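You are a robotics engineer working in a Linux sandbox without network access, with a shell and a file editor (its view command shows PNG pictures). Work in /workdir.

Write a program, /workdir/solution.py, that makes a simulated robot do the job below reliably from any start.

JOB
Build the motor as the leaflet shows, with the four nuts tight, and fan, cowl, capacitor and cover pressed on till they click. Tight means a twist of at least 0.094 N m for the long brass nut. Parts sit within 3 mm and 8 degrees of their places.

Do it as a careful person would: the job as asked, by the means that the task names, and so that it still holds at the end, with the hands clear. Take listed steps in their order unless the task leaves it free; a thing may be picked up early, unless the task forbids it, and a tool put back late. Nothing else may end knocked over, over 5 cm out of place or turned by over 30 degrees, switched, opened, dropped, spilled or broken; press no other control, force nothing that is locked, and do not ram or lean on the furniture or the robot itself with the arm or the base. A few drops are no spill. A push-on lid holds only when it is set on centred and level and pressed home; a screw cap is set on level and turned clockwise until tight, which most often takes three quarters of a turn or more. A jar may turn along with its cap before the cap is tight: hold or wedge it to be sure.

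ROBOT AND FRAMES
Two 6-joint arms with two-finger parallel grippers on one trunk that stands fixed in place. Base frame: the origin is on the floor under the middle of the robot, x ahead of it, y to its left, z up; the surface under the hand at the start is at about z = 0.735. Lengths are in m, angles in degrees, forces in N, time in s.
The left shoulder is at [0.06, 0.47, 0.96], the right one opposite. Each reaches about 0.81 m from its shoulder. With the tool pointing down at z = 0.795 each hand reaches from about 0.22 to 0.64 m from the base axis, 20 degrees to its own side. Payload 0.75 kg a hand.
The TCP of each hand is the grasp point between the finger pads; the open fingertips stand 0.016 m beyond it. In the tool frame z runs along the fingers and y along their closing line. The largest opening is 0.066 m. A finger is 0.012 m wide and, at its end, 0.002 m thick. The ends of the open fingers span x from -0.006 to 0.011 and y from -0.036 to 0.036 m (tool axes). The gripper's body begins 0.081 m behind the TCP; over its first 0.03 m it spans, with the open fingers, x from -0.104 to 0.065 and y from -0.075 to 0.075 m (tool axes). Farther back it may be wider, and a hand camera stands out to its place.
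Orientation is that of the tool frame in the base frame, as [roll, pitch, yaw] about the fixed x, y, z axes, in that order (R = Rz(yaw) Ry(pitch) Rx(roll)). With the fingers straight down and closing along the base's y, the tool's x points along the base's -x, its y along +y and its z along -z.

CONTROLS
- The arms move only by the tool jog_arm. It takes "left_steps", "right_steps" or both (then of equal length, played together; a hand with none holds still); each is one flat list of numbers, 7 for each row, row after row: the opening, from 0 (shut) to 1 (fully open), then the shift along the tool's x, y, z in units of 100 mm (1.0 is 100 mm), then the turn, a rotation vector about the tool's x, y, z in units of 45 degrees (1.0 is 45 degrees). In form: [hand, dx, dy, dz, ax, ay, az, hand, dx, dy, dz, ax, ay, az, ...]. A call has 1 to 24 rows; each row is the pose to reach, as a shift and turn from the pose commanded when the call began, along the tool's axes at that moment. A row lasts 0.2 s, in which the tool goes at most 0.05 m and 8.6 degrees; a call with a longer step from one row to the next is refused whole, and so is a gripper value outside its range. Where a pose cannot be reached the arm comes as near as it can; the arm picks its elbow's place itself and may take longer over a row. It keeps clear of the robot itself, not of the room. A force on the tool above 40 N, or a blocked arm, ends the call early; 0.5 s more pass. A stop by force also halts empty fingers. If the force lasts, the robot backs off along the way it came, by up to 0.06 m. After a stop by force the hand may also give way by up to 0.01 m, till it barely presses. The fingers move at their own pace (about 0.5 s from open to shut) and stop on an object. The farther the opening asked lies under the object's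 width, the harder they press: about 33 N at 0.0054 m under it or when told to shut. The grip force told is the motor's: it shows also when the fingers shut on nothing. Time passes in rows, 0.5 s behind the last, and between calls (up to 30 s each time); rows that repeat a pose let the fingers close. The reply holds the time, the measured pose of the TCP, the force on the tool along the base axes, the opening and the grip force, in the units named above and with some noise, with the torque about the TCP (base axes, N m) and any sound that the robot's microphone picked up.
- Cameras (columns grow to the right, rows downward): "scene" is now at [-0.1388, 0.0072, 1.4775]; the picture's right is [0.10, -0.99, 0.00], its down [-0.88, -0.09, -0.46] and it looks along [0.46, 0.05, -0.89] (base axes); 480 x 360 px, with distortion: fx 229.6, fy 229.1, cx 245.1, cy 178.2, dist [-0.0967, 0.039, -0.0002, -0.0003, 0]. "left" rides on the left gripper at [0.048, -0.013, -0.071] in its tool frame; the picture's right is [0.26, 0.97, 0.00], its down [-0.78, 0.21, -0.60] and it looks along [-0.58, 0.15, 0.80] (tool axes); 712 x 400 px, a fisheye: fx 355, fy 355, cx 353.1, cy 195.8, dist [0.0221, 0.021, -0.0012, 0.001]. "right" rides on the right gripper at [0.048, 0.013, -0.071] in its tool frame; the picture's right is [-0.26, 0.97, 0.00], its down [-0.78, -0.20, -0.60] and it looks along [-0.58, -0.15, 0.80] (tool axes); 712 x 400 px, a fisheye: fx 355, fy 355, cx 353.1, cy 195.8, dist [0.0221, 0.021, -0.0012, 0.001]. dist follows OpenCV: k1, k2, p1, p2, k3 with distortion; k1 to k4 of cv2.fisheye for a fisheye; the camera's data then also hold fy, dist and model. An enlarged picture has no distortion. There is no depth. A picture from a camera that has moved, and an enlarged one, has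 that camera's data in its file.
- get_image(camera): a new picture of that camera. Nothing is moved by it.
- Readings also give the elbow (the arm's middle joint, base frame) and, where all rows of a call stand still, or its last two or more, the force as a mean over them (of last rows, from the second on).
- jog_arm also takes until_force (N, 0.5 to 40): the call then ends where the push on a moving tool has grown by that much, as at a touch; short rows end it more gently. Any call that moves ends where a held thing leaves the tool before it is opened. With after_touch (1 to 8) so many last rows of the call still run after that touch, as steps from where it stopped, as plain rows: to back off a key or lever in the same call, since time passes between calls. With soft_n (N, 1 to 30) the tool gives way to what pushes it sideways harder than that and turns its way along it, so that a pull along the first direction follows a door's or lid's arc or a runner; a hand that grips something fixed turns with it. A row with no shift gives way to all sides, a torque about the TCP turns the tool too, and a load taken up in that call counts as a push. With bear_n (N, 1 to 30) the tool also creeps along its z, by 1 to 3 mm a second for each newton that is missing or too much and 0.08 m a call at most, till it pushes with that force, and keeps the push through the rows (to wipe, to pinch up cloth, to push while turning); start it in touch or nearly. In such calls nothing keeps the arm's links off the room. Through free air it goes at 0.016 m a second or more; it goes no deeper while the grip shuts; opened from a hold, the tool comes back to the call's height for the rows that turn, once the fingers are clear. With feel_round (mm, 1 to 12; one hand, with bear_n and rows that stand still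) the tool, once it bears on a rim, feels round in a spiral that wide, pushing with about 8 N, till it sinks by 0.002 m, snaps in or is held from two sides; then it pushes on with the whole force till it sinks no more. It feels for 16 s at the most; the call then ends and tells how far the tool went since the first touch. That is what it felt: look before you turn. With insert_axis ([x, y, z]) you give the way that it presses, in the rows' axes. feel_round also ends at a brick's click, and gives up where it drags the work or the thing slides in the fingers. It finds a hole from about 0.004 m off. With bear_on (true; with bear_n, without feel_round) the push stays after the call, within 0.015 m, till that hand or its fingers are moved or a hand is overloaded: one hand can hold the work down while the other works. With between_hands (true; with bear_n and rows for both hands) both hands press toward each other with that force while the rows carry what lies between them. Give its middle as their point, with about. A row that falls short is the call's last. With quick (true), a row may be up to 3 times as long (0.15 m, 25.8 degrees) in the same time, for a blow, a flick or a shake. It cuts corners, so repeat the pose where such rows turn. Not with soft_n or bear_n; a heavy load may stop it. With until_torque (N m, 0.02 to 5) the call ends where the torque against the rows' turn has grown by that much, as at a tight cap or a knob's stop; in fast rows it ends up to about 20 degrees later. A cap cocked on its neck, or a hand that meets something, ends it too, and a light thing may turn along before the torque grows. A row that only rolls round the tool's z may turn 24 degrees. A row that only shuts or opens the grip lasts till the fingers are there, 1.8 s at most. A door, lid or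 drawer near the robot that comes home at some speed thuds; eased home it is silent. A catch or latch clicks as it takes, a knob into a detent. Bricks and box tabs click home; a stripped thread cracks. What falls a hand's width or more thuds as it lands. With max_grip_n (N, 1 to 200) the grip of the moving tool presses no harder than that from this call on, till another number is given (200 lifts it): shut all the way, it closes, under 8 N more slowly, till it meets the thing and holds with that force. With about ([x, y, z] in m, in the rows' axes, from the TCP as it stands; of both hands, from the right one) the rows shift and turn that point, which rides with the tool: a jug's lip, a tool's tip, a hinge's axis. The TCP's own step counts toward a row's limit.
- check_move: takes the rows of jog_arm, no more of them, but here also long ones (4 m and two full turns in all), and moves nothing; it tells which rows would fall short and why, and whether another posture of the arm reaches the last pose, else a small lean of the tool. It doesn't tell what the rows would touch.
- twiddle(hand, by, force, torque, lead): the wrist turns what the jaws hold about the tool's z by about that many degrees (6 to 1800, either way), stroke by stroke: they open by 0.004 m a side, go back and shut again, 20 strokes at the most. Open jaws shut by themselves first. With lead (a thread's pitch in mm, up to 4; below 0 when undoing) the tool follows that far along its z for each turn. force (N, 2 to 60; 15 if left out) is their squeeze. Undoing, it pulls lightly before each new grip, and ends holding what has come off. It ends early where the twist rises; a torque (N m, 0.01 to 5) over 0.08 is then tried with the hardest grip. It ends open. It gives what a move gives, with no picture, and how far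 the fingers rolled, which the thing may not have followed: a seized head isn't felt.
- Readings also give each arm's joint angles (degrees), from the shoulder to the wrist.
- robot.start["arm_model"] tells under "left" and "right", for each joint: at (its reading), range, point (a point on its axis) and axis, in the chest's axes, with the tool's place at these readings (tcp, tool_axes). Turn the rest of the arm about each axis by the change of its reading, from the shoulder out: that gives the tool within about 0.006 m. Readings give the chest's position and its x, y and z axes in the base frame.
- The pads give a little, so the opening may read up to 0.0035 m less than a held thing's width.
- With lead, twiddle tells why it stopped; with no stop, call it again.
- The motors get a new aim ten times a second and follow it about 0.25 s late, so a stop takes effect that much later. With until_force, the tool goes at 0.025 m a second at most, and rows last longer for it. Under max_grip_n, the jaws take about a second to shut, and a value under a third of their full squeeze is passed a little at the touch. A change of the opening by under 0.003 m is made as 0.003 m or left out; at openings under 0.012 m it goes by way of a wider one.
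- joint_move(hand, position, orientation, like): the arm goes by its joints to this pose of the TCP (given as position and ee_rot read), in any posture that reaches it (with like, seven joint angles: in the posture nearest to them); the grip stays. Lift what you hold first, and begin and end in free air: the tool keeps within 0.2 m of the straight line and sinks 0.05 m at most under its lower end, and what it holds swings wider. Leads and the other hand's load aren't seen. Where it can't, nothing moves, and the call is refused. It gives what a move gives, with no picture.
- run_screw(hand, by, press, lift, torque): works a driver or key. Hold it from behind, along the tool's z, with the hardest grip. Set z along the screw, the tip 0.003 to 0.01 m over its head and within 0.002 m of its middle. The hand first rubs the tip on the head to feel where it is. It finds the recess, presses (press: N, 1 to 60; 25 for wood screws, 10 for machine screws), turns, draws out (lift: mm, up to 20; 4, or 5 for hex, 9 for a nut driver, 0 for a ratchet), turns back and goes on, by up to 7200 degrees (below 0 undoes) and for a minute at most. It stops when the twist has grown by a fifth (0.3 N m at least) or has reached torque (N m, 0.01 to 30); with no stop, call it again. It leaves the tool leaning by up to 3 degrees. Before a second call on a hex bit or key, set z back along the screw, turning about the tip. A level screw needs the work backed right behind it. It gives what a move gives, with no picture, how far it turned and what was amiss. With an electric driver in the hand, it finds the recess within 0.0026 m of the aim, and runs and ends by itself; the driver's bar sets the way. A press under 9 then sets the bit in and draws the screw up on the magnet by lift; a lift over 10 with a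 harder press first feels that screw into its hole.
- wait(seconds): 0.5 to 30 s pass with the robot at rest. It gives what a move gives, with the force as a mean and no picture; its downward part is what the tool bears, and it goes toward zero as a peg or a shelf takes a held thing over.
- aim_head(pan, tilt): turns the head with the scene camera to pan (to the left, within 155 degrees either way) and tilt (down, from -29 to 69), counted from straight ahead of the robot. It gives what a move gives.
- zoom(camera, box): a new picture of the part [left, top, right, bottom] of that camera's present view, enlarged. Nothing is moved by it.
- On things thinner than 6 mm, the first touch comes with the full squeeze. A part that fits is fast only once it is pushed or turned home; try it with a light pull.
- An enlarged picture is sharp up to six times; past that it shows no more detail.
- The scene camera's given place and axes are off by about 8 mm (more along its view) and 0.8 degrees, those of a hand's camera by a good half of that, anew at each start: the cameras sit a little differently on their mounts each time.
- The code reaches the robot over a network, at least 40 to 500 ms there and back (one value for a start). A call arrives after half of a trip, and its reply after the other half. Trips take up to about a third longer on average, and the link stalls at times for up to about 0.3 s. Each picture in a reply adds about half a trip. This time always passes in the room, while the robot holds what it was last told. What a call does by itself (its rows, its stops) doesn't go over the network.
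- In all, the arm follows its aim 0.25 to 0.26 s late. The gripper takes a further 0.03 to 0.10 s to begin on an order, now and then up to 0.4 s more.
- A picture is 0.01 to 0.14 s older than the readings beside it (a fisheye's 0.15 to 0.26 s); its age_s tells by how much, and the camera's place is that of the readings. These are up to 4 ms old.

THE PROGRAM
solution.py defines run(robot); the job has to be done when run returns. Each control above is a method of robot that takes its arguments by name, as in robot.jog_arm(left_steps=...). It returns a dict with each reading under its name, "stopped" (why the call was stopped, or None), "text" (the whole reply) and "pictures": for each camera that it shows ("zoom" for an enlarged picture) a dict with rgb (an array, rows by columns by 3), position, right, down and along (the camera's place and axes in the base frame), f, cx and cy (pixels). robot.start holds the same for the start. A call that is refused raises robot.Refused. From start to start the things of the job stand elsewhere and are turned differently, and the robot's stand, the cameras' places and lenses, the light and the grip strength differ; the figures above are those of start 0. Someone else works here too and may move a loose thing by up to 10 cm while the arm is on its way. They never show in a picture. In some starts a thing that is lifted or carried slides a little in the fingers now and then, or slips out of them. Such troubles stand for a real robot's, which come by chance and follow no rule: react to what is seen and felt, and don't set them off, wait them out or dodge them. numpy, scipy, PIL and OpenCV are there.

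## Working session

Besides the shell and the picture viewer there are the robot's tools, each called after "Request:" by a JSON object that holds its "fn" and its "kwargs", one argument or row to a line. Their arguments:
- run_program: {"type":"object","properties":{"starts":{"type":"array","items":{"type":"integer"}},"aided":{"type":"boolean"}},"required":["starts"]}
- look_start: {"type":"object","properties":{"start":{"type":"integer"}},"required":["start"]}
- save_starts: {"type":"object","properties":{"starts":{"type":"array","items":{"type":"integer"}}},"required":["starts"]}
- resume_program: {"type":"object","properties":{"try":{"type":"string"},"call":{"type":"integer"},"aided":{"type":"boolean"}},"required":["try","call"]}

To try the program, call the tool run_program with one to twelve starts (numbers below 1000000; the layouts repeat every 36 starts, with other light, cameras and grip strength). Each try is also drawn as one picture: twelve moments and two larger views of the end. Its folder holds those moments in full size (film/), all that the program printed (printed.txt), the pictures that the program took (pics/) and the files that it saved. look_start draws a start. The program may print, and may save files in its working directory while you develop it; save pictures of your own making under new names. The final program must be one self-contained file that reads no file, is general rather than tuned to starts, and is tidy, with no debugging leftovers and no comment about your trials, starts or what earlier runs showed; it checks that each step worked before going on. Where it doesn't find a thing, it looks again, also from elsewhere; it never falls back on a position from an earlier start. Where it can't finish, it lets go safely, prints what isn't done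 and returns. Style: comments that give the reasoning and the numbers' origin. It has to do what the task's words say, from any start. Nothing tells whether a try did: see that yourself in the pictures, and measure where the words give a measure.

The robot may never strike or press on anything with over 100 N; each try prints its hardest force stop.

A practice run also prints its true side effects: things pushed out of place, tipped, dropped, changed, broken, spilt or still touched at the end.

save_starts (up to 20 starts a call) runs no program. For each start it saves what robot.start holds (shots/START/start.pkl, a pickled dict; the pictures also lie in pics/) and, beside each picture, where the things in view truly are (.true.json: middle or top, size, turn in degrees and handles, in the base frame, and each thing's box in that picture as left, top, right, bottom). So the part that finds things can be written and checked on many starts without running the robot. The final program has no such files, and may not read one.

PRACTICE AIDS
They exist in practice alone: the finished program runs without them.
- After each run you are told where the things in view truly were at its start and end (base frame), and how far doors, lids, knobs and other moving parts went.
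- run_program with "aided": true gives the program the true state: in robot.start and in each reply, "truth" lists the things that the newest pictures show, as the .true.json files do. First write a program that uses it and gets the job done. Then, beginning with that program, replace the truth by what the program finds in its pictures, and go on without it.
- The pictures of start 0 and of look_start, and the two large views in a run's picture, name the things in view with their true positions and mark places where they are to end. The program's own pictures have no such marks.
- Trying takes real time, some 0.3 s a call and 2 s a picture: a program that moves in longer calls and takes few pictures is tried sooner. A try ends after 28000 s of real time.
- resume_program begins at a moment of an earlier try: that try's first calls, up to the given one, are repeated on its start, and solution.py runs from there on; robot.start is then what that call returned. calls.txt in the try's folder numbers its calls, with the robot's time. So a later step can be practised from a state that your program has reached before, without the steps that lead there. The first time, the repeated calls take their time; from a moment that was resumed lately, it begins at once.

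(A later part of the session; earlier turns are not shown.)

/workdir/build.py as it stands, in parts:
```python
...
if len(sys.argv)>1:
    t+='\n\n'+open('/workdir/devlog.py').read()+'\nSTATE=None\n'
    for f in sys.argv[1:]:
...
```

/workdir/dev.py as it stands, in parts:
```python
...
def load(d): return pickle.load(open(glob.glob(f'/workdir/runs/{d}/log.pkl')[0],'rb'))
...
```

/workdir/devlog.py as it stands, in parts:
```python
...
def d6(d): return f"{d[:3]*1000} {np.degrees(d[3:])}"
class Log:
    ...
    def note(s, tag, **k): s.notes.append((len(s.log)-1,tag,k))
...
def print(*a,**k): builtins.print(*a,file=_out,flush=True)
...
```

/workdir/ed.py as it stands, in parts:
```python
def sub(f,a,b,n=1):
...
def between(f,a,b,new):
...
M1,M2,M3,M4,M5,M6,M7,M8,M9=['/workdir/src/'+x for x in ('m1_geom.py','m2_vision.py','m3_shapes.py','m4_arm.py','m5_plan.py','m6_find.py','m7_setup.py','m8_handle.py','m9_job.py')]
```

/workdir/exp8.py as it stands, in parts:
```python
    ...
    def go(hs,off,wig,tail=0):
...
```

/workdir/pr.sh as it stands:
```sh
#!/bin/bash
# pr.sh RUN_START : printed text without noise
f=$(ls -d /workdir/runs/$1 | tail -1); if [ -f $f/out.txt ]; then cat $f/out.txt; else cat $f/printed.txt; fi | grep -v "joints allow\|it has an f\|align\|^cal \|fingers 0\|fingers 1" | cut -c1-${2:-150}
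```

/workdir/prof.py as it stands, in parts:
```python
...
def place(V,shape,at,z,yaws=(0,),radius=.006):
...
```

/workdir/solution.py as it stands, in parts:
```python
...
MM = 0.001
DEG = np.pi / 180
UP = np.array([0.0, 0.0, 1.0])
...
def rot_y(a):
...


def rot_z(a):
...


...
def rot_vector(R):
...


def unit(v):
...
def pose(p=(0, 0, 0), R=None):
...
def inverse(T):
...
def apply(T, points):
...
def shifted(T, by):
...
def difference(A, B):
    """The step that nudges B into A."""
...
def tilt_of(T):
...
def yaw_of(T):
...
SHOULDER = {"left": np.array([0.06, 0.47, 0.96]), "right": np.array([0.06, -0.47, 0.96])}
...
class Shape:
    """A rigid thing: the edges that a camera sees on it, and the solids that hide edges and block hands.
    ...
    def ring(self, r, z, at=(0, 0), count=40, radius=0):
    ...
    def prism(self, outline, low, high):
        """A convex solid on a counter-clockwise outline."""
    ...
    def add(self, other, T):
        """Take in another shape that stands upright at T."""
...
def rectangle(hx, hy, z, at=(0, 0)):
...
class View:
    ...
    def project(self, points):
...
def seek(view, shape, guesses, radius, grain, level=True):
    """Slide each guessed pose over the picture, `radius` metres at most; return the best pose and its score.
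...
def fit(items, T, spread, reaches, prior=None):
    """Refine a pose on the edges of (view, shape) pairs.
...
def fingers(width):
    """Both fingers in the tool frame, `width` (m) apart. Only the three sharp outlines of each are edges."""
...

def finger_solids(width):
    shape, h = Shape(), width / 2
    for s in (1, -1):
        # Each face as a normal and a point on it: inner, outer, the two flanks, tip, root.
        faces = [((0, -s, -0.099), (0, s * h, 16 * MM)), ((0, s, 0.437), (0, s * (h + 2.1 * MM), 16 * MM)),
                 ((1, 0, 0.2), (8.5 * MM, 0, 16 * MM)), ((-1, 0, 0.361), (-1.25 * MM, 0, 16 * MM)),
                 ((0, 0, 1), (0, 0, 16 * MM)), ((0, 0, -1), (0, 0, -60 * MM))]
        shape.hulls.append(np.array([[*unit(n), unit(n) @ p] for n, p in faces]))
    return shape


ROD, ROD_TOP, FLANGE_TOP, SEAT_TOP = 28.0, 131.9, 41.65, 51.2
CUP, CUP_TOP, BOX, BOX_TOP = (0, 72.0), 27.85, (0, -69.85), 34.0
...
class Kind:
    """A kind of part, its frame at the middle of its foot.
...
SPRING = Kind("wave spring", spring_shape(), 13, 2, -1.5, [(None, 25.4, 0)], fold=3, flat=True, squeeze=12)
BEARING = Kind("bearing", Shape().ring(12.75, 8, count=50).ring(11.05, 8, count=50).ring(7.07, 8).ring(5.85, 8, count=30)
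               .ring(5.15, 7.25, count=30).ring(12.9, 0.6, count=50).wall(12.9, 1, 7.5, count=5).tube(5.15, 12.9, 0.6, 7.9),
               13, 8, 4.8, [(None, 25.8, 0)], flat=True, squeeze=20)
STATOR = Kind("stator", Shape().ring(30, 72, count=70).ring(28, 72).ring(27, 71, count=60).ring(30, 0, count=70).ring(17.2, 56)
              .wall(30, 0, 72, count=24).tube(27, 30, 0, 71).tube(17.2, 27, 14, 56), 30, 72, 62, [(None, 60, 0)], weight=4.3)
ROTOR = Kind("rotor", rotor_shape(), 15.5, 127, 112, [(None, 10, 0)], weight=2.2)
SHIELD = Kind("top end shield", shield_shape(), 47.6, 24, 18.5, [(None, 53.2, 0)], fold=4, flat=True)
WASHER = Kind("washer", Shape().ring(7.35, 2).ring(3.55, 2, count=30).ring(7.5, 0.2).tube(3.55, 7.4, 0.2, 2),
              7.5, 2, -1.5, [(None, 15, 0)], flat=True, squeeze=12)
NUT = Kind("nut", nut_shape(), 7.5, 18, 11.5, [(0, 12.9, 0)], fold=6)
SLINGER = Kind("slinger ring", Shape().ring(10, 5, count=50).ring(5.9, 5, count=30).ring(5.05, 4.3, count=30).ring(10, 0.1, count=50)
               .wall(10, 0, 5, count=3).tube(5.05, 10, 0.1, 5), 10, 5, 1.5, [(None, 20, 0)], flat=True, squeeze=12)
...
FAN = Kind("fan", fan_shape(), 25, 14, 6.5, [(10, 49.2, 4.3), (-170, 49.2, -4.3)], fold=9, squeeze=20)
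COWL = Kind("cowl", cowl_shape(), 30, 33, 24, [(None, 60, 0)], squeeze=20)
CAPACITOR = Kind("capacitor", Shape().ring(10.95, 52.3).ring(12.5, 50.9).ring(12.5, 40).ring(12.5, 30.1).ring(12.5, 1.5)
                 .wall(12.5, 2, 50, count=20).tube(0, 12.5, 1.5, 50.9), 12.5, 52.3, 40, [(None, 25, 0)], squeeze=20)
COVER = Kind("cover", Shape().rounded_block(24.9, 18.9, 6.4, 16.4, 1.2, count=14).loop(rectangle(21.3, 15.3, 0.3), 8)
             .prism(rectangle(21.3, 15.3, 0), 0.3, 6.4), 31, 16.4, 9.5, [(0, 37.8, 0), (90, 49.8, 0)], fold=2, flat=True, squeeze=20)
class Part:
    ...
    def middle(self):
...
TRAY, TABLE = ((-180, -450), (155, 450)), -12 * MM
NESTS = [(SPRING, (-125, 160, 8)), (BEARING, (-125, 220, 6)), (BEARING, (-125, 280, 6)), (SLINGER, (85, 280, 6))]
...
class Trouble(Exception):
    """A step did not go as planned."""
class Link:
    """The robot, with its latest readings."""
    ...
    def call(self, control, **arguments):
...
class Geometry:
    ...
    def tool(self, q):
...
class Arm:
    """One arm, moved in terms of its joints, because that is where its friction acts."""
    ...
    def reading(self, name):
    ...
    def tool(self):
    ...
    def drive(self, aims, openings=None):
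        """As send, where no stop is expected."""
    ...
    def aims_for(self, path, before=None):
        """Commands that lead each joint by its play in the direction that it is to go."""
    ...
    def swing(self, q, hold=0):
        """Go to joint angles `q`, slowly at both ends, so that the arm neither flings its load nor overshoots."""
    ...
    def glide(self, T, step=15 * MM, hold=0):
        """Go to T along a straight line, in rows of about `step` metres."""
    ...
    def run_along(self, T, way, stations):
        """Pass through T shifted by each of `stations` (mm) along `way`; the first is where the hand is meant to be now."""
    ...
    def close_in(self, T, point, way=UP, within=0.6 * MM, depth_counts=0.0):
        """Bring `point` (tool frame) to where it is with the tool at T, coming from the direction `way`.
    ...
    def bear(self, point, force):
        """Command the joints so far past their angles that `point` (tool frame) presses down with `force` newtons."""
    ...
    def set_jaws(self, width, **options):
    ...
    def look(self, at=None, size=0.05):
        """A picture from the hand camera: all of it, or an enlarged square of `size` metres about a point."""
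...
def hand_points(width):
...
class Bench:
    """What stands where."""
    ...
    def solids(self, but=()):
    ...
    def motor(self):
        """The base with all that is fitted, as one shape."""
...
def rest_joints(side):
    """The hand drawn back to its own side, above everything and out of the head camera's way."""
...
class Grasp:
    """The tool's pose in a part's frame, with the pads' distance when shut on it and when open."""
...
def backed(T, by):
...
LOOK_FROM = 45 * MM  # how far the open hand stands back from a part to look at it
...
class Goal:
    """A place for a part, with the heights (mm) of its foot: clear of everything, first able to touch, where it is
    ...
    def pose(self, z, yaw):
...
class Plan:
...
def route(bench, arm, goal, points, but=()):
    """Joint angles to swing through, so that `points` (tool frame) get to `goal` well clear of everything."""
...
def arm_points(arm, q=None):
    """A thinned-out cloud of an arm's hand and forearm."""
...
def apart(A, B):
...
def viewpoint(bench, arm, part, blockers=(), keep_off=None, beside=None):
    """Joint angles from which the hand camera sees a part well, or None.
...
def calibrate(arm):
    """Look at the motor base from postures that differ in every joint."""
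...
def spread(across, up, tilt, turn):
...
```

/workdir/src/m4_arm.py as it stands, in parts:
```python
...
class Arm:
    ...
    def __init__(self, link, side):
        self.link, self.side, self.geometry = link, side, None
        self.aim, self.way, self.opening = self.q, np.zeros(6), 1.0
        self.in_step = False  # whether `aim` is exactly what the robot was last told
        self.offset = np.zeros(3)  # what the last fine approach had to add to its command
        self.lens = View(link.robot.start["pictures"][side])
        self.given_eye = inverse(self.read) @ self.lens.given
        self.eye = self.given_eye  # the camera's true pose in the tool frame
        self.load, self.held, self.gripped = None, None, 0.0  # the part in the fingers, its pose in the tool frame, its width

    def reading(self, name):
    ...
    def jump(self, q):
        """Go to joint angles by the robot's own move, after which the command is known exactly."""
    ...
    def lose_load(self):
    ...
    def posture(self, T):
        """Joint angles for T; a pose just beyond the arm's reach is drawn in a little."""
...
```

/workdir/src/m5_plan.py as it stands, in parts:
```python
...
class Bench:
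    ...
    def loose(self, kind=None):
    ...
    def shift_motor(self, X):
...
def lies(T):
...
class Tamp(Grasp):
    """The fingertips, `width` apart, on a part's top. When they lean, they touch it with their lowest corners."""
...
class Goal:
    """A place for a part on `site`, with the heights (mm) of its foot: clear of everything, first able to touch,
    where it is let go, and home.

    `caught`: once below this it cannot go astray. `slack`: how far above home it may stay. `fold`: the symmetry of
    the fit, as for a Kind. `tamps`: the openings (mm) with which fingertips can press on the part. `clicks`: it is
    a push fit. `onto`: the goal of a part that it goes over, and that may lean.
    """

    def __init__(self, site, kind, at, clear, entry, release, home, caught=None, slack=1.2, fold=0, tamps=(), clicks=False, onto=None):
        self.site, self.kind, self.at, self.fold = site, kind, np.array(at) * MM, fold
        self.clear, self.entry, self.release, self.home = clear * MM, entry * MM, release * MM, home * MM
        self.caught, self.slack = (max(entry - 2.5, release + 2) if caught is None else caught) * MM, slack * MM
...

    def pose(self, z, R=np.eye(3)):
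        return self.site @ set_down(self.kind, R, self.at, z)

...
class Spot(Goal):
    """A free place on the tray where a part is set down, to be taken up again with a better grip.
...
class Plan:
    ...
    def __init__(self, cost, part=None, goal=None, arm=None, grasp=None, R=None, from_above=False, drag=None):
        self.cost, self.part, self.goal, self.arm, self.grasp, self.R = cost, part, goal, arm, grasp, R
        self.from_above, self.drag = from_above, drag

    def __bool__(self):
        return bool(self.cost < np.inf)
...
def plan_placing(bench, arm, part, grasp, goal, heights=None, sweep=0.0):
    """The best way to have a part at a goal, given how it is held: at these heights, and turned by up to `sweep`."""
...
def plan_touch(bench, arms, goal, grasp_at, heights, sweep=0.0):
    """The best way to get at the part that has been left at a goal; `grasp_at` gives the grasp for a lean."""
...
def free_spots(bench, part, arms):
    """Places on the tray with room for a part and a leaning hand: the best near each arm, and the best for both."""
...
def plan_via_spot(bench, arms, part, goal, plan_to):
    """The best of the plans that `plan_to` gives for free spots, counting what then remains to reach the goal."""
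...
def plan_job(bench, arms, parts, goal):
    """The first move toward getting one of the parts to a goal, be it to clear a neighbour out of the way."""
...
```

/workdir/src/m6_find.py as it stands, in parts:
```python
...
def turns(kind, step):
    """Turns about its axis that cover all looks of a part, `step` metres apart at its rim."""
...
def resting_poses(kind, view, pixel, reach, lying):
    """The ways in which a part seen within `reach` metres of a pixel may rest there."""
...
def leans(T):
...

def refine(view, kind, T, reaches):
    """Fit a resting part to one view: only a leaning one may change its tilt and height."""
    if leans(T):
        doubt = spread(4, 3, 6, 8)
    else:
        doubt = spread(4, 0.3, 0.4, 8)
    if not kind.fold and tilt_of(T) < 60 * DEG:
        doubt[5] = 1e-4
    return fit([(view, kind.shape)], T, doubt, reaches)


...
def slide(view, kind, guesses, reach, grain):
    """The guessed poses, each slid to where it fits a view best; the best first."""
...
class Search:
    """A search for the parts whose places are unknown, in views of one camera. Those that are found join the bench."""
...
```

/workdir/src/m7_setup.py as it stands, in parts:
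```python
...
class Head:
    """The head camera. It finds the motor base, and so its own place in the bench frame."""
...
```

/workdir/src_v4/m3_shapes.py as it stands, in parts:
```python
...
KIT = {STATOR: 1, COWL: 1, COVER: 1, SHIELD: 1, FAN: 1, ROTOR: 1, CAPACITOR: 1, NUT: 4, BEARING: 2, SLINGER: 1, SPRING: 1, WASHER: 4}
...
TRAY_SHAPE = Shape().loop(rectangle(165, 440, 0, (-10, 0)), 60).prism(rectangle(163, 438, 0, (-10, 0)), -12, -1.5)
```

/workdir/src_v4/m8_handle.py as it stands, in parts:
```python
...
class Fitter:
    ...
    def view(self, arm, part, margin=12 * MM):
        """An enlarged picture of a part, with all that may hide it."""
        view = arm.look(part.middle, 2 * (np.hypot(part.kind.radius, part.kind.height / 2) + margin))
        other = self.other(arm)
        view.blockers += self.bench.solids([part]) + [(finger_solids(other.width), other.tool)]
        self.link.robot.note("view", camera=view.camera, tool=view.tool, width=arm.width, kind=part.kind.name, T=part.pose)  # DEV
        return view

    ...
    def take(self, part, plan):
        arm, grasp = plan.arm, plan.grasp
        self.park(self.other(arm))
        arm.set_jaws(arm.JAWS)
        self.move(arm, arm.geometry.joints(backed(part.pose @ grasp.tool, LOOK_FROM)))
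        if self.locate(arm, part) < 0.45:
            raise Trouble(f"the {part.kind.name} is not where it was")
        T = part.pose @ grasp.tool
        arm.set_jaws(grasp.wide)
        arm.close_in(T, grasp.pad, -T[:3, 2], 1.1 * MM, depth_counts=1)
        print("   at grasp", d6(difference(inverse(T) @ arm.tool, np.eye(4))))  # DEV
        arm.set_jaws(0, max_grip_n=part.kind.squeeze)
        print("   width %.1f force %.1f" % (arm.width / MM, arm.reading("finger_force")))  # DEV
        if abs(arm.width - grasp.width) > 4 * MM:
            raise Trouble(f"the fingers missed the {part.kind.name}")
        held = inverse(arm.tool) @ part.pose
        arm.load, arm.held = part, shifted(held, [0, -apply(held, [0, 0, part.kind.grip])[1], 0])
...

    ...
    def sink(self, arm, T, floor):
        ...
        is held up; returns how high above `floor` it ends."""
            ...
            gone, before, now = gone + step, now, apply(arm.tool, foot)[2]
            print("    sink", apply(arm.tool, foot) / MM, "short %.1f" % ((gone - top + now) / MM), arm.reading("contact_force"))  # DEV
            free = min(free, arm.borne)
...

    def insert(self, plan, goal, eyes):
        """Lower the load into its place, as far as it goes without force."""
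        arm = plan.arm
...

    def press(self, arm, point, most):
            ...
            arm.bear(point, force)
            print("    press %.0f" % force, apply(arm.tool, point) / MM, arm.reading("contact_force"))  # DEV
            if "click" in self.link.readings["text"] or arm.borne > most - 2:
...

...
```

```bash
cd /workdir; for s in 0 10 14 16 19; do echo == $s; ./pr.sh 016_start$s 190 | grep -n "stroke" | tail -12 | cut -c1-165 | awk 'NR%1==0' | tail -7; done; ./pr.sh 016_start0 170 | sed -n '/^17 cap/,/^0 wave/p' | head -50
```

```text
== 0
== 10
149:    stroke t 784 w 12.3 f 33 [-1.17  0.24 -0.94] [ 0.12  0.18 -0.08] roll 0.03 [-4.3, 4.6, 0.0] [0.0, 0.0, -0.03] 
150:    stroke t 790 w 13.0 f 33 [-0.87 -0.46 -0.94] [ 0.14  0.09 -0.34] roll 0.23 [-5.1, 3.8, -0.8] [0.02, 0.02, -0.01] 
151:    stroke t 795 w 13.8 f 33 [-1.17  0.54 -1.14] [ 0.36  0.05 -0.7 ] roll 0.60 [-3.7, 3.0, 0.3] [-0.01, 0.01, 0.19] 
152:    stroke t 800 w 13.5 f 33 [-1.17  0.24 -1.14] [ 0.19 -0.09 -0.77] roll 0.78 [-4.7, 2.8, -2.1] [-0.04, 0.1, 0.28] 
153:    stroke t 805 w 13.5 f 33 [-0.77 -0.96 -0.24] [ 0.12 -0.21 -0.83] roll 0.73 [-4.6, 2.1, -1.2] [-0.01, 0.01, 0.3] 
154:    stroke t 811 w 13.0 f 33 [-1.07  0.34 -1.34] [ 0.43 -0.22 -0.89] roll 0.77 [-4.4, 2.4, -0.2] [0.01, -0.01, 0.29] 
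155:    stroke t 816 w 12.5 f 33 [-0.87 -0.56 -1.04] [ 0.04 -0.32 -0.9 ] roll 0.96 [-5.2, 3.2, -0.8] [-0.02, -0.05, 0.35] 
== 14
153:    stroke t 808 w 12.9 f 33 [-1.39 -0.07 -0.17] [ 0.36  0.22 -0.88] roll 0.71 [-4.7, 4.7, 0.7] [-0.02, -0.08, 0.31] 
154:    stroke t 814 w 12.2 f 33 [-1.59  0.33 -0.87] [ 0.49 -0.05 -0.49] roll 0.21 [-4.4, 3.8, -0.1] [-0.09, -0.16, 0.29] 
155:    stroke t 819 w 12.2 f 33 [-1.69  0.43 -1.17] [ 0.37  0.13 -0.55] roll 0.40 [-3.8, 2.6, 0.2] [0.01, -0.02, 0.22] 
156:    stroke t 824 w 12.2 f 33 [-1.29 -0.57 -0.37] [ 0.17  0.11 -0.35] roll 0.18 [-4.2, 5.6, 0.2] [0.04, -0.07, 0.06] 
157:    stroke t 830 w 13.2 f 33 [-1.79 -0.27 -1.07] [ 0.16  0.2  -0.38] roll 0.27 [-3.5, 3.7, -0.4] [-0.06, -0.04, 0.01] 
158:    stroke t 835 w 13.5 f 33 [-1.29 -0.27 -0.17] [ 0.26  0.31 -0.32] roll 0.13 [-4.5, 4.3, -0.8] [0.01, 0.0, 0.15] 
159:    stroke t 840 w 13.5 f 33 [-1.39 -0.27 -0.57] [ 0.16  0.21 -0.68] roll 0.61 [-4.2, 4.0, -0.5] [-0.04, -0.01, 0.14] 
== 16
163:    stroke t 801 w 12.2 f 32 [-0.59  0.08 -0.49] [ 0.07  0.14 -0.1 ] roll 0.09 [-3.6, -4.2, -0.1] [0.14, -0.01, 0.04] 
164:    stroke t 806 w 12.2 f 33 [-0.89 -0.02  0.01] [-0.06 -0.11 -0.44] roll 0.63 [-3.0, -5.2, -0.4] [0.09, -0.05, 0.06] 
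165:    stroke t 812 w 12.2 f 33 [-0.69  0.08  0.21] [-0.12  0.08 -0.44] roll 0.52 [-3.6, -4.0, -0.3] [0.01, 0.04, 0.07] 
166:    stroke t 818 w 12.2 f 33 [-0.39  0.18 -0.39] [-0.09 -0.01 -0.64] roll 0.77 [-3.2, -4.6, 0.1] [0.02, 0.06, 0.19] 
167:    stroke t 824 w 13.2 f 33 [-0.19  0.18  0.11] [ 0.16  0.17 -0.89] roll 0.84 [-4.4, -5.8, 0.3] [0.05, 0.01, 0.31] 
168:    stroke t 830 w 12.2 f 33 [-0.89 -0.12  0.31] [ 0.13  0.27 -0.59] roll 0.52 [-3.7, -5.6, -0.2] [0.11, -0.06, 0.22] 
170:    stroke t 836 w 13.9 f 33 [-0.49  0.08 -0.79] [ 0.19  0.07 -0.49] roll 0.50 [-4.9, -5.4, 0.3] [0.01, -0.03, 0.09] 
== 19
17 capacitor left lean 5 heading -75 cost 0.1 t 90
   measure 0.94 [-0.33  0.02 -0.17] [-0.1 -0.1 -0. ] at [ -80.96 -103.7    -0.17] tilt 0.1
   at grasp [-0.79  0.45 -0.46] [ 0.11 -0.21  0.2 ]
   width 23.8 force 19.0
   measure 0.90 [-0.22 -0.25 -0.11] [ 0.02  0.31 -0.  ] at [-0.89 71.07 56.17] tilt 0.4
   measure 0.87 [ 0.12 -0.16 -0.37] [ 0.04 -0.02  0.  ] at [-0.12 72.17 30.18] tilt 0.1
    sink [-0.09 72.14 23.9 ] short -0.3 [1.3, -0.7, 1.0]
    sink [-0.21 72.03 20.  ] short 2.1 [0.0, -0.4, 3.9]
    sink [-0.18 71.68 13.8 ] short -0.2 [0.3, -0.2, 4.0]
    sink [-0.08 71.6  12.24] short 4.4 [-1.5, 1.4, 7.9]
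    press 6 [ 0.02 70.68 52.48] [0.1, -0.7, 8.8]
   ! jog_arm {'heard': 'snap'}
    press 12 [-0.   71.22 48.29] [2.5, -2.8, 11.8]
    press 18 [ 0.19 71.21 47.99] [0.7, -1.8, 18.3]
    press 24 [-0.65 72.8  41.39] [3.0, -3.2, 17.2]
    press 30 [-0.88 75.18 31.73] [5.7, -5.5, 18.9]
    press 36 [-1.31 76.65 27.44] [3.2, -3.7, 32.1]
   clicked False
   measure 0.92 [ 0.03  0.1  -0.2 ] [-0.6  -0.76  0.  ] at [ 0.03 72.1   7.8 ] tilt 1.0
  => gap -0.2
18 cover right lean 5 heading 90 cost 0.2 t 177
   measure 0.99 [ 0.76  0.01 -0.52] [ 0.05 -0.    0.  ] at [ -70.53 -183.94   -0.52] tilt 0.0
   at grasp [0.34 0.54 0.17] [ 0.07 -0.03 -0.12]
   width 49.1 force 19.2
   measure 0.85 [ 0.66  0.26 -0.28] [-0.3  -0.14  0.05] at [  0.84 -69.21  64.92] tilt 0.4
   measure 0.83 [-0.59  0.1  -0.07] [ 0.21 -0.05  0.02] at [ -0.81 -70.03  34.73] tilt 0.2
    sink [ -0.49 -69.3   32.92] short 4.2 [0.4, 0.8, 6.4]
    press 6 [ -0.65 -68.89  41.98] [-0.1, -1.6, 7.2]
    press 12 [ -0.71 -69.79  40.78] [2.4, 2.0, 10.6]
    press 18 [ -0.64 -70.81  38.68] [2.6, 1.1, 17.4]
    press 24 [ -0.76 -71.36  36.77] [2.9, 3.5, 21.6]
    press 30 [ -0.46 -72.19  34.06] [3.4, 5.5, 26.0]
    press 32 [ -0.32 -72.16  33.86] [3.0, 4.2, 35.4]
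   clicked False
   measure 0.59 [-0.3  -0.87  1.12] [ 0.26 -0.92 -0.02] at [ -0.3  -70.72  28.72] tilt 1.0
  => gap 1.1
0 wave spring left lean 40 heading -135 cost 6.0 t 253
```

```bash
cd /workdir; cat ed.py; cat plant3.py | head -60; cat surv.py | head -50; ls shots; python3 - <<'E'
import pickle,glob
log,notes=pickle.load(open('/workdir/runs/016_start0/log.pkl','rb'))
for n,k,r in log[200:204]:
    print(n,{a:(b if a not in('left_steps','right_steps') else len(b)) for a,b in k.items()}); print({a:b for a,b in r.items() if a not in('truth','pictures')})
E
```

```text
def sub(f,a,b,n=1):
    t=open(f).read(); assert t.count(a)>=1,(f,a); open(f,'w').write(t.replace(a,b) if n==0 else t.replace(a,b,n))
def between(f,a,b,new):
    t=open(f).read(); i=t.index(a); j=t.index(b,i) if b else len(t); open(f,'w').write(t[:i]+new+t[j:])
M1,M2,M3,M4,M5,M6,M7,M8,M9=['/workdir/src/'+x for x in ('m1_geom.py','m2_vision.py','m3_shapes.py','m4_arm.py','m5_plan.py','m6_find.py','m7_setup.py','m8_handle.py','m9_job.py')]
from dev import *
exec(open('tmp/goals.py').read())
class FakeArm(Arm):
    q=None
    def __init__(s,side,stand): s.side=side; s.geometry=Geometry(side,stand); s.q=rest_joints(side); s.load=None
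KK={k.name:k for k in KIT}
def tag(pl):
    T=pl.goal.pose(0,pl.R)@pl.grasp.tool
    return f" {pl.arm.side[0]}{pl.grasp.lean/DEG:.0f}/{np.degrees(np.arctan2(-T[0,1],T[1,1])):.0f}:{pl.cost:.0f}"+(f" drag{np.linalg.norm(pl.drag)/MM:.0f}" if pl.drag is not None and pl.drag.any() else '')+'^'*pl.from_above+(' ah%.0f'%(pl.grasp.style[2]/MM) if pl.grasp.style[2] and pl.part.kind is not FAN else '')
for n in map(int,sys.argv[1:]):
    seed,n=divmod(n,100); rng=np.random.default_rng(seed*100+n)
    M,L=pickle.load(open(f'tmp/lay{n}.pkl','rb')); b=Bench(pose(-M)); A=[FakeArm(s,pose(-M)) for s in SHOULDER]
    if seed:
        for a in A: a.geometry._set(np.r_[rng.normal(0,1.8*DEG,6),np.zeros(12)])
    b.parts=[Part(KK[k],T) for k,T in L]
    if n==3:
        for p in b.parts:
            if p.kind is ROTOR: p.pose=pose([-.026,.277,0])
    out=[]; t0=time.time()
    for g in leaflet(b.base):
        k=g.kind; t1=time.time(); s=k.name[:4]; show=False
        if not b.loose(k): continue
        for step in range(4):
            pl=plan_job(b,A,b.loose(k),g)
            if not pl: s+=' NONE'; pl.part=b.loose(k)[0]; show=True; break
            s+=tag(pl); show|=pl.cost>7
            if pl.goal is g: break
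            show=True; s+=(' '+pl.part.kind.name[:4])*(pl.part.kind is not k)+(' LIE' if pl.goal.lying else ' STAND%.0f'%(tilt_of(pl.R)/DEG))+str((pl.goal.at/MM).astype(int)); pl.part.pose=pl.goal.rest(pl.R)
        pl.part.pose=g.pose(g.home); pl.part.fitted=True; g.part=pl.part
        if k is NUT:
            t=plan_touch(b,A,g,60*DEG); s+=' turn'+(tag(t) if t else ' NONE'); show|=t.cost>6
        if time.time()-t1>6: s+=' (%.0fs)'%(time.time()-t1)
        if show: out.append(s)
    print(n,M[:2],'%.0fs'%(time.time()-t0),' | '.join(out),flush=True)
from dev import *
STARTS=[0,2,3,4,5,6,8,9,10,11,12,13]
def data(s):
    log,notes=load2(f'017_start{s}'); D={'scene':[],'hand':[]}
    for n in notes:
        if n[1]=='M': D['M']=n[2]['M']
        if n[1] in('whole','base','scene'):
            v=View(list(log[n[0]][2]['pictures'].values())[0])
            if n[1]=='scene': D['scene'].append(v)
            else: D[n[1]]=v
        if n[1]=='hand': D['hand'].append(noted_view(log,n))
    D['truth']=log[0][2]['truth']; D['log']=log
    return D
0
1
10
11
12
13
14
15
16
17
18
19
2
3
4
5
6
7
8
9
jog_arm {'left_steps': 21}
{'stopped': None, 'text': "time_s: 411.6\nleft_position: [0.3984, 0.0525, 0.86]\nleft_ee_rot: [-177.5, 44.8, 48.9]\nleft_contact_force: [-0.4, -0.5, -2.2]\nleft_ft_torque: [-0.02, -0.04, -0.01]\nleft_gripper_width: 0.0243\nleft_finger_force: 19.5\nleft_joint angles: [35.9, 48.2, 0.0, 64.2, 45.0, 80.2, -109.4]\nleft_elbow: [0.2731, 0.315, 1.116]\nright_position: [0.2935, 0.0155, 0.9704]\nright_ee_rot: [-179.7, 10.7, -170.1]\nright_contact_force: [-0.3, -2.6, -0.1]\nright_ft_torque: [-0.01, 0.03, 0.03]\nright_gripper_width: 0.066\nright_finger_force: 0.1\nright_joint angles: [67.7, 34.5, 0.0, 56.9, -9.2, 83.2, 58.4]\nright_elbow: [0.1431, -0.267, 1.174]\nleft joints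 allow a turn about the tool's z of: [60.0, -280.0]\nchest position: [-0.0, 0.0001, 0.96]\nchest axes: [[1.0, 0.0, 0.0], [0.0, 1.0, 0.0], [0.0, 0.0, 1.0]]\nhead pan, tilt: [6.0, 62.5]", 'time_s': 411.6, 'left_position': [0.3984, 0.0525, 0.86], 'left_ee_rot': [-177.5, 44.8, 48.9], 'left_contact_force': [-0.4, -0.5, -2.2], 'left_ft_torque': [-0.02, -0.04, -0.01], 'left_gripper_width': 0.0243, 'left_finger_force': 19.5, 'left_joint angles': [35.9, 48.2, 0.0, 64.2, 45.0, 80.2, -109.4], 'left_elbow': [0.2731, 0.315, 1.116], 'right_position': [0.2935, 0.0155, 0.9704], 'right_ee_rot': [-179.7, 10.7, -170.1], 'right_contact_force': [-0.3, -2.6, -0.1], 'right_ft_torque': [-0.01, 0.03, 0.03], 'right_gripper_width': 0.066, 'right_finger_force': 0.1, 'right_joint angles': [67.7, 34.5, 0.0, 56.9, -9.2, 83.2, 58.4], 'right_elbow': [0.1431, -0.267, 1.174], "left joints allow a turn about the tool's z of": [60.0, -280.0], 'chest position': [-0.0, 0.0001, 0.96], 'chest axes': [[1.0, 0.0, 0.0], [0.0, 1.0, 0.0], [0.0, 0.0, 1.0]], 'head pan, tilt': [6.0, 62.5], 'real': 2.100184202194214}
jog_arm {'left_steps': 35}
{'stopped': None, 'text': "time_s: 413.6\nleft_position: [0.4002, 0.0542, 0.8493]\nleft_ee_rot: [-177.7, 44.7, 48.4]\nleft_contact_force: [-0.5, 0.7, 2.1]\nleft_ft_torque: [0.06, 0.03, -0.06]\nleft_gripper_width: 0.0243\nleft_finger_force: 19.2\nleft_joint angles: [35.7, 49.3, 0.0, 64.2, 45.0, 79.6, -110.7]\nleft_elbow: [0.276, 0.315, 1.1109]\nright_position: [0.2935, 0.0156, 0.9703]\nright_ee_rot: [-179.7, 10.7, -170.1]\nright_contact_force: [-0.5, -2.6, -0.9]\nright_ft_torque: [-0.01, 0.03, 0.07]\nright_gripper_width: 0.066\nright_finger_force: 0.1\nright_joint angles: [67.7, 34.5, 0.0, 56.8, -9.2, 83.2, 58.5]\nright_elbow: [0.1431, -0.267, 1.174]\nleft joints allow a turn about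 the tool's z of: [60.0, -280.0]\nchest position: [-0.0, 0.0001, 0.96]\nchest axes: [[1.0, 0.0, 0.0], [0.0, 1.0, 0.0], [0.0, 0.0, 1.0]]\nhead pan, tilt: [6.0, 62.5]", 'time_s': 413.6, 'left_position': [0.4002, 0.0542, 0.8493], 'left_ee_rot': [-177.7, 44.7, 48.4], 'left_contact_force': [-0.5, 0.7, 2.1], 'left_ft_torque': [0.06, 0.03, -0.06], 'left_gripper_width': 0.0243, 'left_finger_force': 19.2, 'left_joint angles': [35.7, 49.3, 0.0, 64.2, 45.0, 79.6, -110.7], 'left_elbow': [0.276, 0.315, 1.1109], 'right_position': [0.2935, 0.0156, 0.9703], 'right_ee_rot': [-179.7, 10.7, -170.1], 'right_contact_force': [-0.5, -2.6, -0.9], 'right_ft_torque': [-0.01, 0.03, 0.07], 'right_gripper_width': 0.066, 'right_finger_force': 0.1, 'right_joint angles': [67.7, 34.5, 0.0, 56.8, -9.2, 83.2, 58.5], 'right_elbow': [0.1431, -0.267, 1.174], "left joints allow a turn about the tool's z of": [60.0, -280.0], 'chest position': [-0.0, 0.0001, 0.96], 'chest axes': [[1.0, 0.0, 0.0], [0.0, 1.0, 0.0], [0.0, 0.0, 1.0]], 'head pan, tilt': [6.0, 62.5], 'real': 3.2119266986846924}
jog_arm {'left_steps': 49}
{'stopped': None, 'text': "time_s: 416.1\nleft_position: [0.4012, 0.0573, 0.8359]\nleft_ee_rot: [-177.7, 45.0, 48.7]\nleft_contact_force: [-0.9, -0.8, 1.7]\nleft_ft_torque: [0.06, 0.02, 0.03]\nleft_gripper_width: 0.0243\nleft_finger_force: 19.2\nleft_joint angles: [35.3, 50.3, 0.0, 65.1, 45.4, 78.5, -112.3]\nleft_elbow: [0.2799, 0.3148, 1.1059]\nright_position: [0.2935, 0.0155, 0.97]\nright_ee_rot: [-179.7, 10.7, -170.1]\nright_contact_force: [0.0, -2.1, 0.7]\nright_ft_torque: [0.01, 0.04, 0.03]\nright_gripper_width: 0.066\nright_finger_force: 0.0\nright_joint angles: [67.7, 34.5, 0.0, 56.8, -9.3, 83.2, 58.5]\nright_elbow: [0.1431, -0.2672, 1.1732]\nleft joints allow a turn about the tool's z of: [60.0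, -280.0]\nchest position: [-0.0, 0.0001, 0.96]\nchest axes: [[1.0, 0.0, 0.0], [0.0, 1.0, 0.0], [0.0, 0.0, 1.0]]\nhead pan, tilt: [6.0, 62.5]", 'time_s': 416.1, 'left_position': [0.4012, 0.0573, 0.8359], 'left_ee_rot': [-177.7, 45.0, 48.7], 'left_contact_force': [-0.9, -0.8, 1.7], 'left_ft_torque': [0.06, 0.02, 0.03], 'left_gripper_width': 0.0243, 'left_finger_force': 19.2, 'left_joint angles': [35.3, 50.3, 0.0, 65.1, 45.4, 78.5, -112.3], 'left_elbow': [0.2799, 0.3148, 1.1059], 'right_position': [0.2935, 0.0155, 0.97], 'right_ee_rot': [-179.7, 10.7, -170.1], 'right_contact_force': [0.0, -2.1, 0.7], 'right_ft_torque': [0.01, 0.04, 0.03], 'right_gripper_width': 0.066, 'right_finger_force': 0.0, 'right_joint angles': [67.7, 34.5, 0.0, 56.8, -9.3, 83.2, 58.5], 'right_elbow': [0.1431, -0.2672, 1.1732], "left joints allow a turn about the tool's z of": [60.0, -280.0], 'chest position': [-0.0, 0.0001, 0.96], 'chest axes': [[1.0, 0.0, 0.0], [0.0, 1.0, 0.0], [0.0, 0.0, 1.0]], 'head pan, tilt': [6.0, 62.5], 'real': 3.1365461349487305}
zoom {'camera': 'left', 'box': [234, 17, 469, 252]}
{'stopped': None, 'text': '2.69 times; it has an f, cx and cy of its own', '2.69 times; it has an f, cx and cy of its own': '', 'real': 2.233060836791992}
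```

```bash
cd /workdir; rm src/m8_handle.py
cat > src/m8_look.py <<'E'
# ---------------------------------------------------------------- moving and looking about the bench

FINE = np.array([2, 1.5, 1, 0.7, 0.5, 0.4]) * MM  # how far edges are sought, round by round
WIDE = np.r_[4 * MM, 3 * MM, FINE]
AREA = Kind("patch of the bench", Shape().ring(30, 0).ring(60, 0).ring(90, 0), None, 140, 0, 0, [])


def departure(kind, A, B):
    """How far apart a part's axis lies in two poses."""
    ends = np.outer([0, max(kind.height, kind.radius)], UP)
    return np.linalg.norm(apply(A, ends) - apply(B, ends), axis=1).max()


class Workshop:
    """Both arms and all cameras at the bench."""

    def __init__(self, robot):
        self.link = Link(robot)
        self.arms = [Arm(self.link, side) for side in ("left", "right")]
        for arm in self.arms:
            arm.jump(rest_joints(arm.side))
        self.head = Head(self.link)
        for arm in self.arms:
            calibrate(arm, self.head.stand)
        left, right = (apply(arm.geometry.foot, SHOULDER[arm.side]) for arm in self.arms)
        R = rot_z(np.arctan2(right[0] - left[0], left[1] - right[1]))
        self.bench = Bench(pose((left + right - R @ (SHOULDER["left"] + SHOULDER["right"])) / 2, R))
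        self.sought = [Part(kind, pose(np.array(at) * MM)) for kind, at in NESTS]  # parts that may be at these places
        self.doubted = set()  # kinds of part that were not where the head camera saw them
        self.looked_from = {}  # for patches of the bench, the eye's place at the last search there
        self.eyes = []  # the arms whose cameras have the work in view

    def other(self, arm):
        return self.arms[1] if arm is self.arms[0] else self.arms[0]

    def by_reach(self, point):
        return sorted(self.arms, key=lambda arm: np.linalg.norm(apply(arm.geometry.foot, SHOULDER[arm.side]) - point))

    @staticmethod
    def bulk(arm):
        """Points on a hand and its load, in the tool frame."""
        return np.vstack([hand_points(arm.width)] + ([apply(arm.held, arm.load.kind.hull)] if arm.load else []))

    def withdraw(self, arm, points):
        """Draw a hand out of a tight spot, slowly and straight: upward, or else along its fingers."""
        start, options = arm.tool, []

        def room(shift):
            return self.bench.room(apply(shifted(start, shift), points), [arm.load])

        if room(0) > 7 * MM:
            return
        for way in (UP, unit(UP - start[:3, 2]), -start[:3, 2]):
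            rooms = [room(10 * MM * way)]
            while rooms[-1] < 12 * MM and len(rooms) < 15:
                rooms.append(room(10 * MM * (len(rooms) + 1) * way))
            options.append((min(rooms), 10 * MM * len(rooms) * way))
            if min(rooms) > min(room(0), 2 * MM) - 1 * MM:
                break
        arm.glide(shifted(start, max(options, key=lambda option: option[0])[1]), 8 * MM)

    def shape_hand(self, arm, width):
        """Open or shut an empty hand, once there is room for that."""
        if abs(arm.opening * arm.JAWS - width) > 1 * MM:
            self.withdraw(arm, np.vstack([hand_points(w) for w in np.linspace(arm.width, width, 4)]))
            arm.set_jaws(width)

    def move(self, arm, q):
        self.eyes = [eye for eye in self.eyes if eye is not arm]
        self.withdraw(arm, self.bulk(arm))
        vias = route(self.bench, arm, q, self.bulk(arm), [arm.load])
        for via in vias:
            arm.swing(via, hold=2 * (via is vias[-1]))
        if arm.load:
            arm.load.pose = arm.tool @ arm.held

    def park(self, arm):
        rest = rest_joints(arm.side)
        if np.abs(arm.q - rest).max() > 6 * DEG:
            self.move(arm, rest)
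        if not arm.in_step:
            arm.jump(rest)
        if not arm.load:
            self.shape_hand(arm, arm.JAWS)

    def meets_other(self, arm, q):
        """Would the arm pass close by the other one on its way to the joint angles q?"""
        there = arm_points(self.other(arm))
        return min(apart(arm_points(arm, a), there) for a in np.linspace(arm.q, q, 8)[1:]) < 45 * MM

    def view(self, arm, at, size):
        view, other = arm.look(at, size), self.other(arm)
        view.blockers.append((hand_solids(other.width), other.tool))
        return view

    def survey(self):
        """Find the loose parts anew: with the head camera, then whatever that misses with the hands' cameras."""
        bench = self.bench
        for arm in self.arms:
            self.park(arm)
        placed = [part for part in bench.parts if part.fitted or any(part is arm.load for arm in self.arms)]
        believed = [part for part in bench.parts if part not in placed] + self.sought
        bench.parts = list(placed)
        hints = Search(bench, self.head.views()).run(believed, 0.45)
        doubtful = [part for part in bench.parts if part not in placed and part.kind in self.doubted]
        bench.parts = [part for part in bench.parts if part not in doubtful]
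        areas = [Part(AREA, pose(np.array([x, y, 0]) * MM)) for y in (330, 110, -110, -330) for x in (-100, 80)]
        lost = [part.middle for part in believed if bench.missing(part.kind) and part not in bench.parts]
        areas.sort(key=lambda area: min([np.linalg.norm(area.middle - middle) for middle in lost], default=0))
        targets = doubtful + hints + areas
        try:
            while targets and any(map(bench.missing, KIT)):
                bench.ceiling = max(kind.height for kind in KIT if bench.missing(kind))
                target = targets.pop(0)
                if target.kind is AREA:
                    targets[:0] = self.search_at(target)[:2]
                elif bench.missing(target.kind) and all(np.linalg.norm(target.middle - part.middle) > 8 * MM for part in bench.parts):
                    self.search_at(target)
        finally:
            bench.ceiling = TABLE
            self.sought = [part for part in believed if bench.missing(part.kind) and part not in bench.parts]
        print("survey: missing", [kind.name for kind in KIT if bench.missing(kind)], [(p.kind.name[:5], (p.pose[:3, 3] / MM).round().astype(int).tolist(), round(tilt_of(p.pose) / DEG)) for p in bench.loose()])  # DEV

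    def search_at(self, target):
        """Look for missing parts about a target, from another side than the last time; returns the doubtful finds."""
        patch = (target.kind, *np.round(target.middle[:2] / 0.05))
        for arm in self.by_reach(target.middle):
            q = None if arm.load else viewpoint(self.bench, arm, target, beside=self.looked_from.get(patch))
            if q is not None:
                self.park(self.other(arm))
                self.shape_hand(arm, arm.JAWS)
                self.move(arm, q)
                view = self.view(arm, target.middle, max(0.14, 2 * target.kind.size + 0.06))
                self.looked_from[patch] = view.camera[:3, 3]
                self.link.robot.note("view", camera=view.camera, tool=view.tool, width=arm.width, kind=target.kind.name, T=target.pose)  # DEV
                print("  search", target.kind.name, target.middle / MM)  # DEV
                return Search(self.bench, [view]).run([] if target.kind is AREA else [target], 0.4)
        return []

    def locate(self, arm, part):
        """Measure a loose part's pose from close by."""
        kind, before = part.kind, part.pose
        view = self.view(arm, part.middle, 2 * kind.size + 0.05)
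        view.blockers += self.bench.solids([part]) + [(TRAY_SHAPE, np.eye(4))]
        self.link.robot.note("view", camera=view.camera, tool=view.tool, width=arm.width, kind=kind.name, T=before)  # DEV

        def best_of(guesses, handicap):
            fitted = [refine(view, kind, T, WIDE[1:]) for T in slide(view, kind, guesses, 14 * MM, 0.7 * MM)[:4]]
            return max([(agree - handicap, T) for T, agree in fitted], key=lambda found: found[0], default=(0, before))

        found = [best_of([before @ pose(R=rot_z(a)) for a in ([0] if lies(before) else turns(kind, 2 * MM))], 0)]
        if found[0][0] < 0.72:  # it may rest in another way than was thought, or be propped on something
            pixel = view.project(part.middle)
            found += [best_of(resting_poses(kind, view, pixel, 14 * MM, lying), 0.08) for lying in {False, kind.lies}]
            T, agree = fit([(view, kind.shape)], found[0][1], doubt_for(kind, before, spread(4, 3, 8, 8)), WIDE)
            found.append((agree - 0.12, T))
        agree, T = max(found, key=lambda option: option[0])
        print("   locate", [round(a, 2) for a, _ in found], d6(difference(T, before)), "at", T[:3, 3] / MM, "tilt %.1f" % (tilt_of(T) / DEG))  # DEV
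        self.link.robot.note("measure", cameras=[view.camera], kind=kind.name, T=T, agree=agree)  # DEV
        if agree < 0.42:
            self.doubted.add(kind)
            raise Trouble(f"the {kind.name} is not where it was")
        part.pose = T

    def find_motor(self, view, doubt, reaches, but=()):
        """Where a view shows the motor against where it is thought to be, and the share of its edges that agree."""
        hands = view.blockers
        view.blockers = hands + [(part.kind.shape, part.pose) for part in self.bench.parts if not part.fitted or part in but]
        found = fit([(view, self.bench.motor(but))], np.eye(4), doubt, reaches)
        view.blockers = hands
        return found

    def track_motor(self, arm):
        view = self.view(arm, apply(self.bench.base, 60 * MM * UP), 0.22)
        X, agree = self.find_motor(view, spread(3, 0.3, 0.1, 2), WIDE)
        print("   track %.2f" % agree, d6(difference(X, np.eye(4))), "base", self.bench.base[:2, 3] / MM)  # DEV
        if agree > 0.55 and (np.linalg.norm(X[:2, 3]) > 0.8 * MM or abs(yaw_of(X)) > 0.5 * DEG):
            self.bench.shift_motor(pose(X[:3, 3] * [1, 1, 0], rot_z(yaw_of(X))))

    def watch(self, arm, part, poses):
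        """Bring the free hand's camera to see a part from another side than the arm's own, clear of the arm at these poses."""
        other = self.other(arm)
        busy = np.vstack([arm_points(arm)] + [arm_points(arm, arm.posture(T)) for T in poses])
        q = viewpoint(self.bench, other, part, [(hand_solids(arm.width), poses[0])], busy, (poses[0] @ arm.eye)[:3, 3])
        if q is None or self.meets_other(other, q):
            self.park(other)
        if q is not None and np.abs(q - other.q).max() > 4 * DEG:
            self.shape_hand(other, other.JAWS)
            self.move(other, q)
        self.eyes = [arm] if q is None else [arm, other]

    def gather_round(self, part):
        """Bring the cameras of both empty hands to a part on the motor."""
        for arm in self.by_reach(part.middle):
            q = viewpoint(self.bench, arm, part)
            if q is not None:
                self.park(self.other(arm))
                self.move(arm, q)
                self.track_motor(arm)
                return self.watch(arm, part, [arm.tool])
        raise Trouble(f"no hand can look at the {part.kind.name}")

    def views_of(self, part, eyes, at_motor=True):
        """Enlarged pictures of a part. At the motor, each camera's pose is corrected by what it shows of that."""
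        views = [self.view(eye, part.middle, 2 * max(part.kind.size + 12 * MM, 32 * MM)) for eye in eyes]
        for view, eye in zip(views, eyes):
            self.link.robot.note("view", camera=view.camera, tool=view.tool, width=eye.width, kind=part.kind.name, T=part.pose)  # DEV
            if at_motor:
                X, agree = self.find_motor(view, spread(0.6, 0.6, 0.12, 0.12), FINE[1:], [part])
                crept, better = self.find_motor(view, spread(2.5, 0.6, 0.12, 1), WIDE, [part])
                print("    align %.2f %.2f" % (agree, better), (apply(X, part.middle) - part.middle) / MM, (apply(crept, part.middle) - part.middle) / MM)  # DEV
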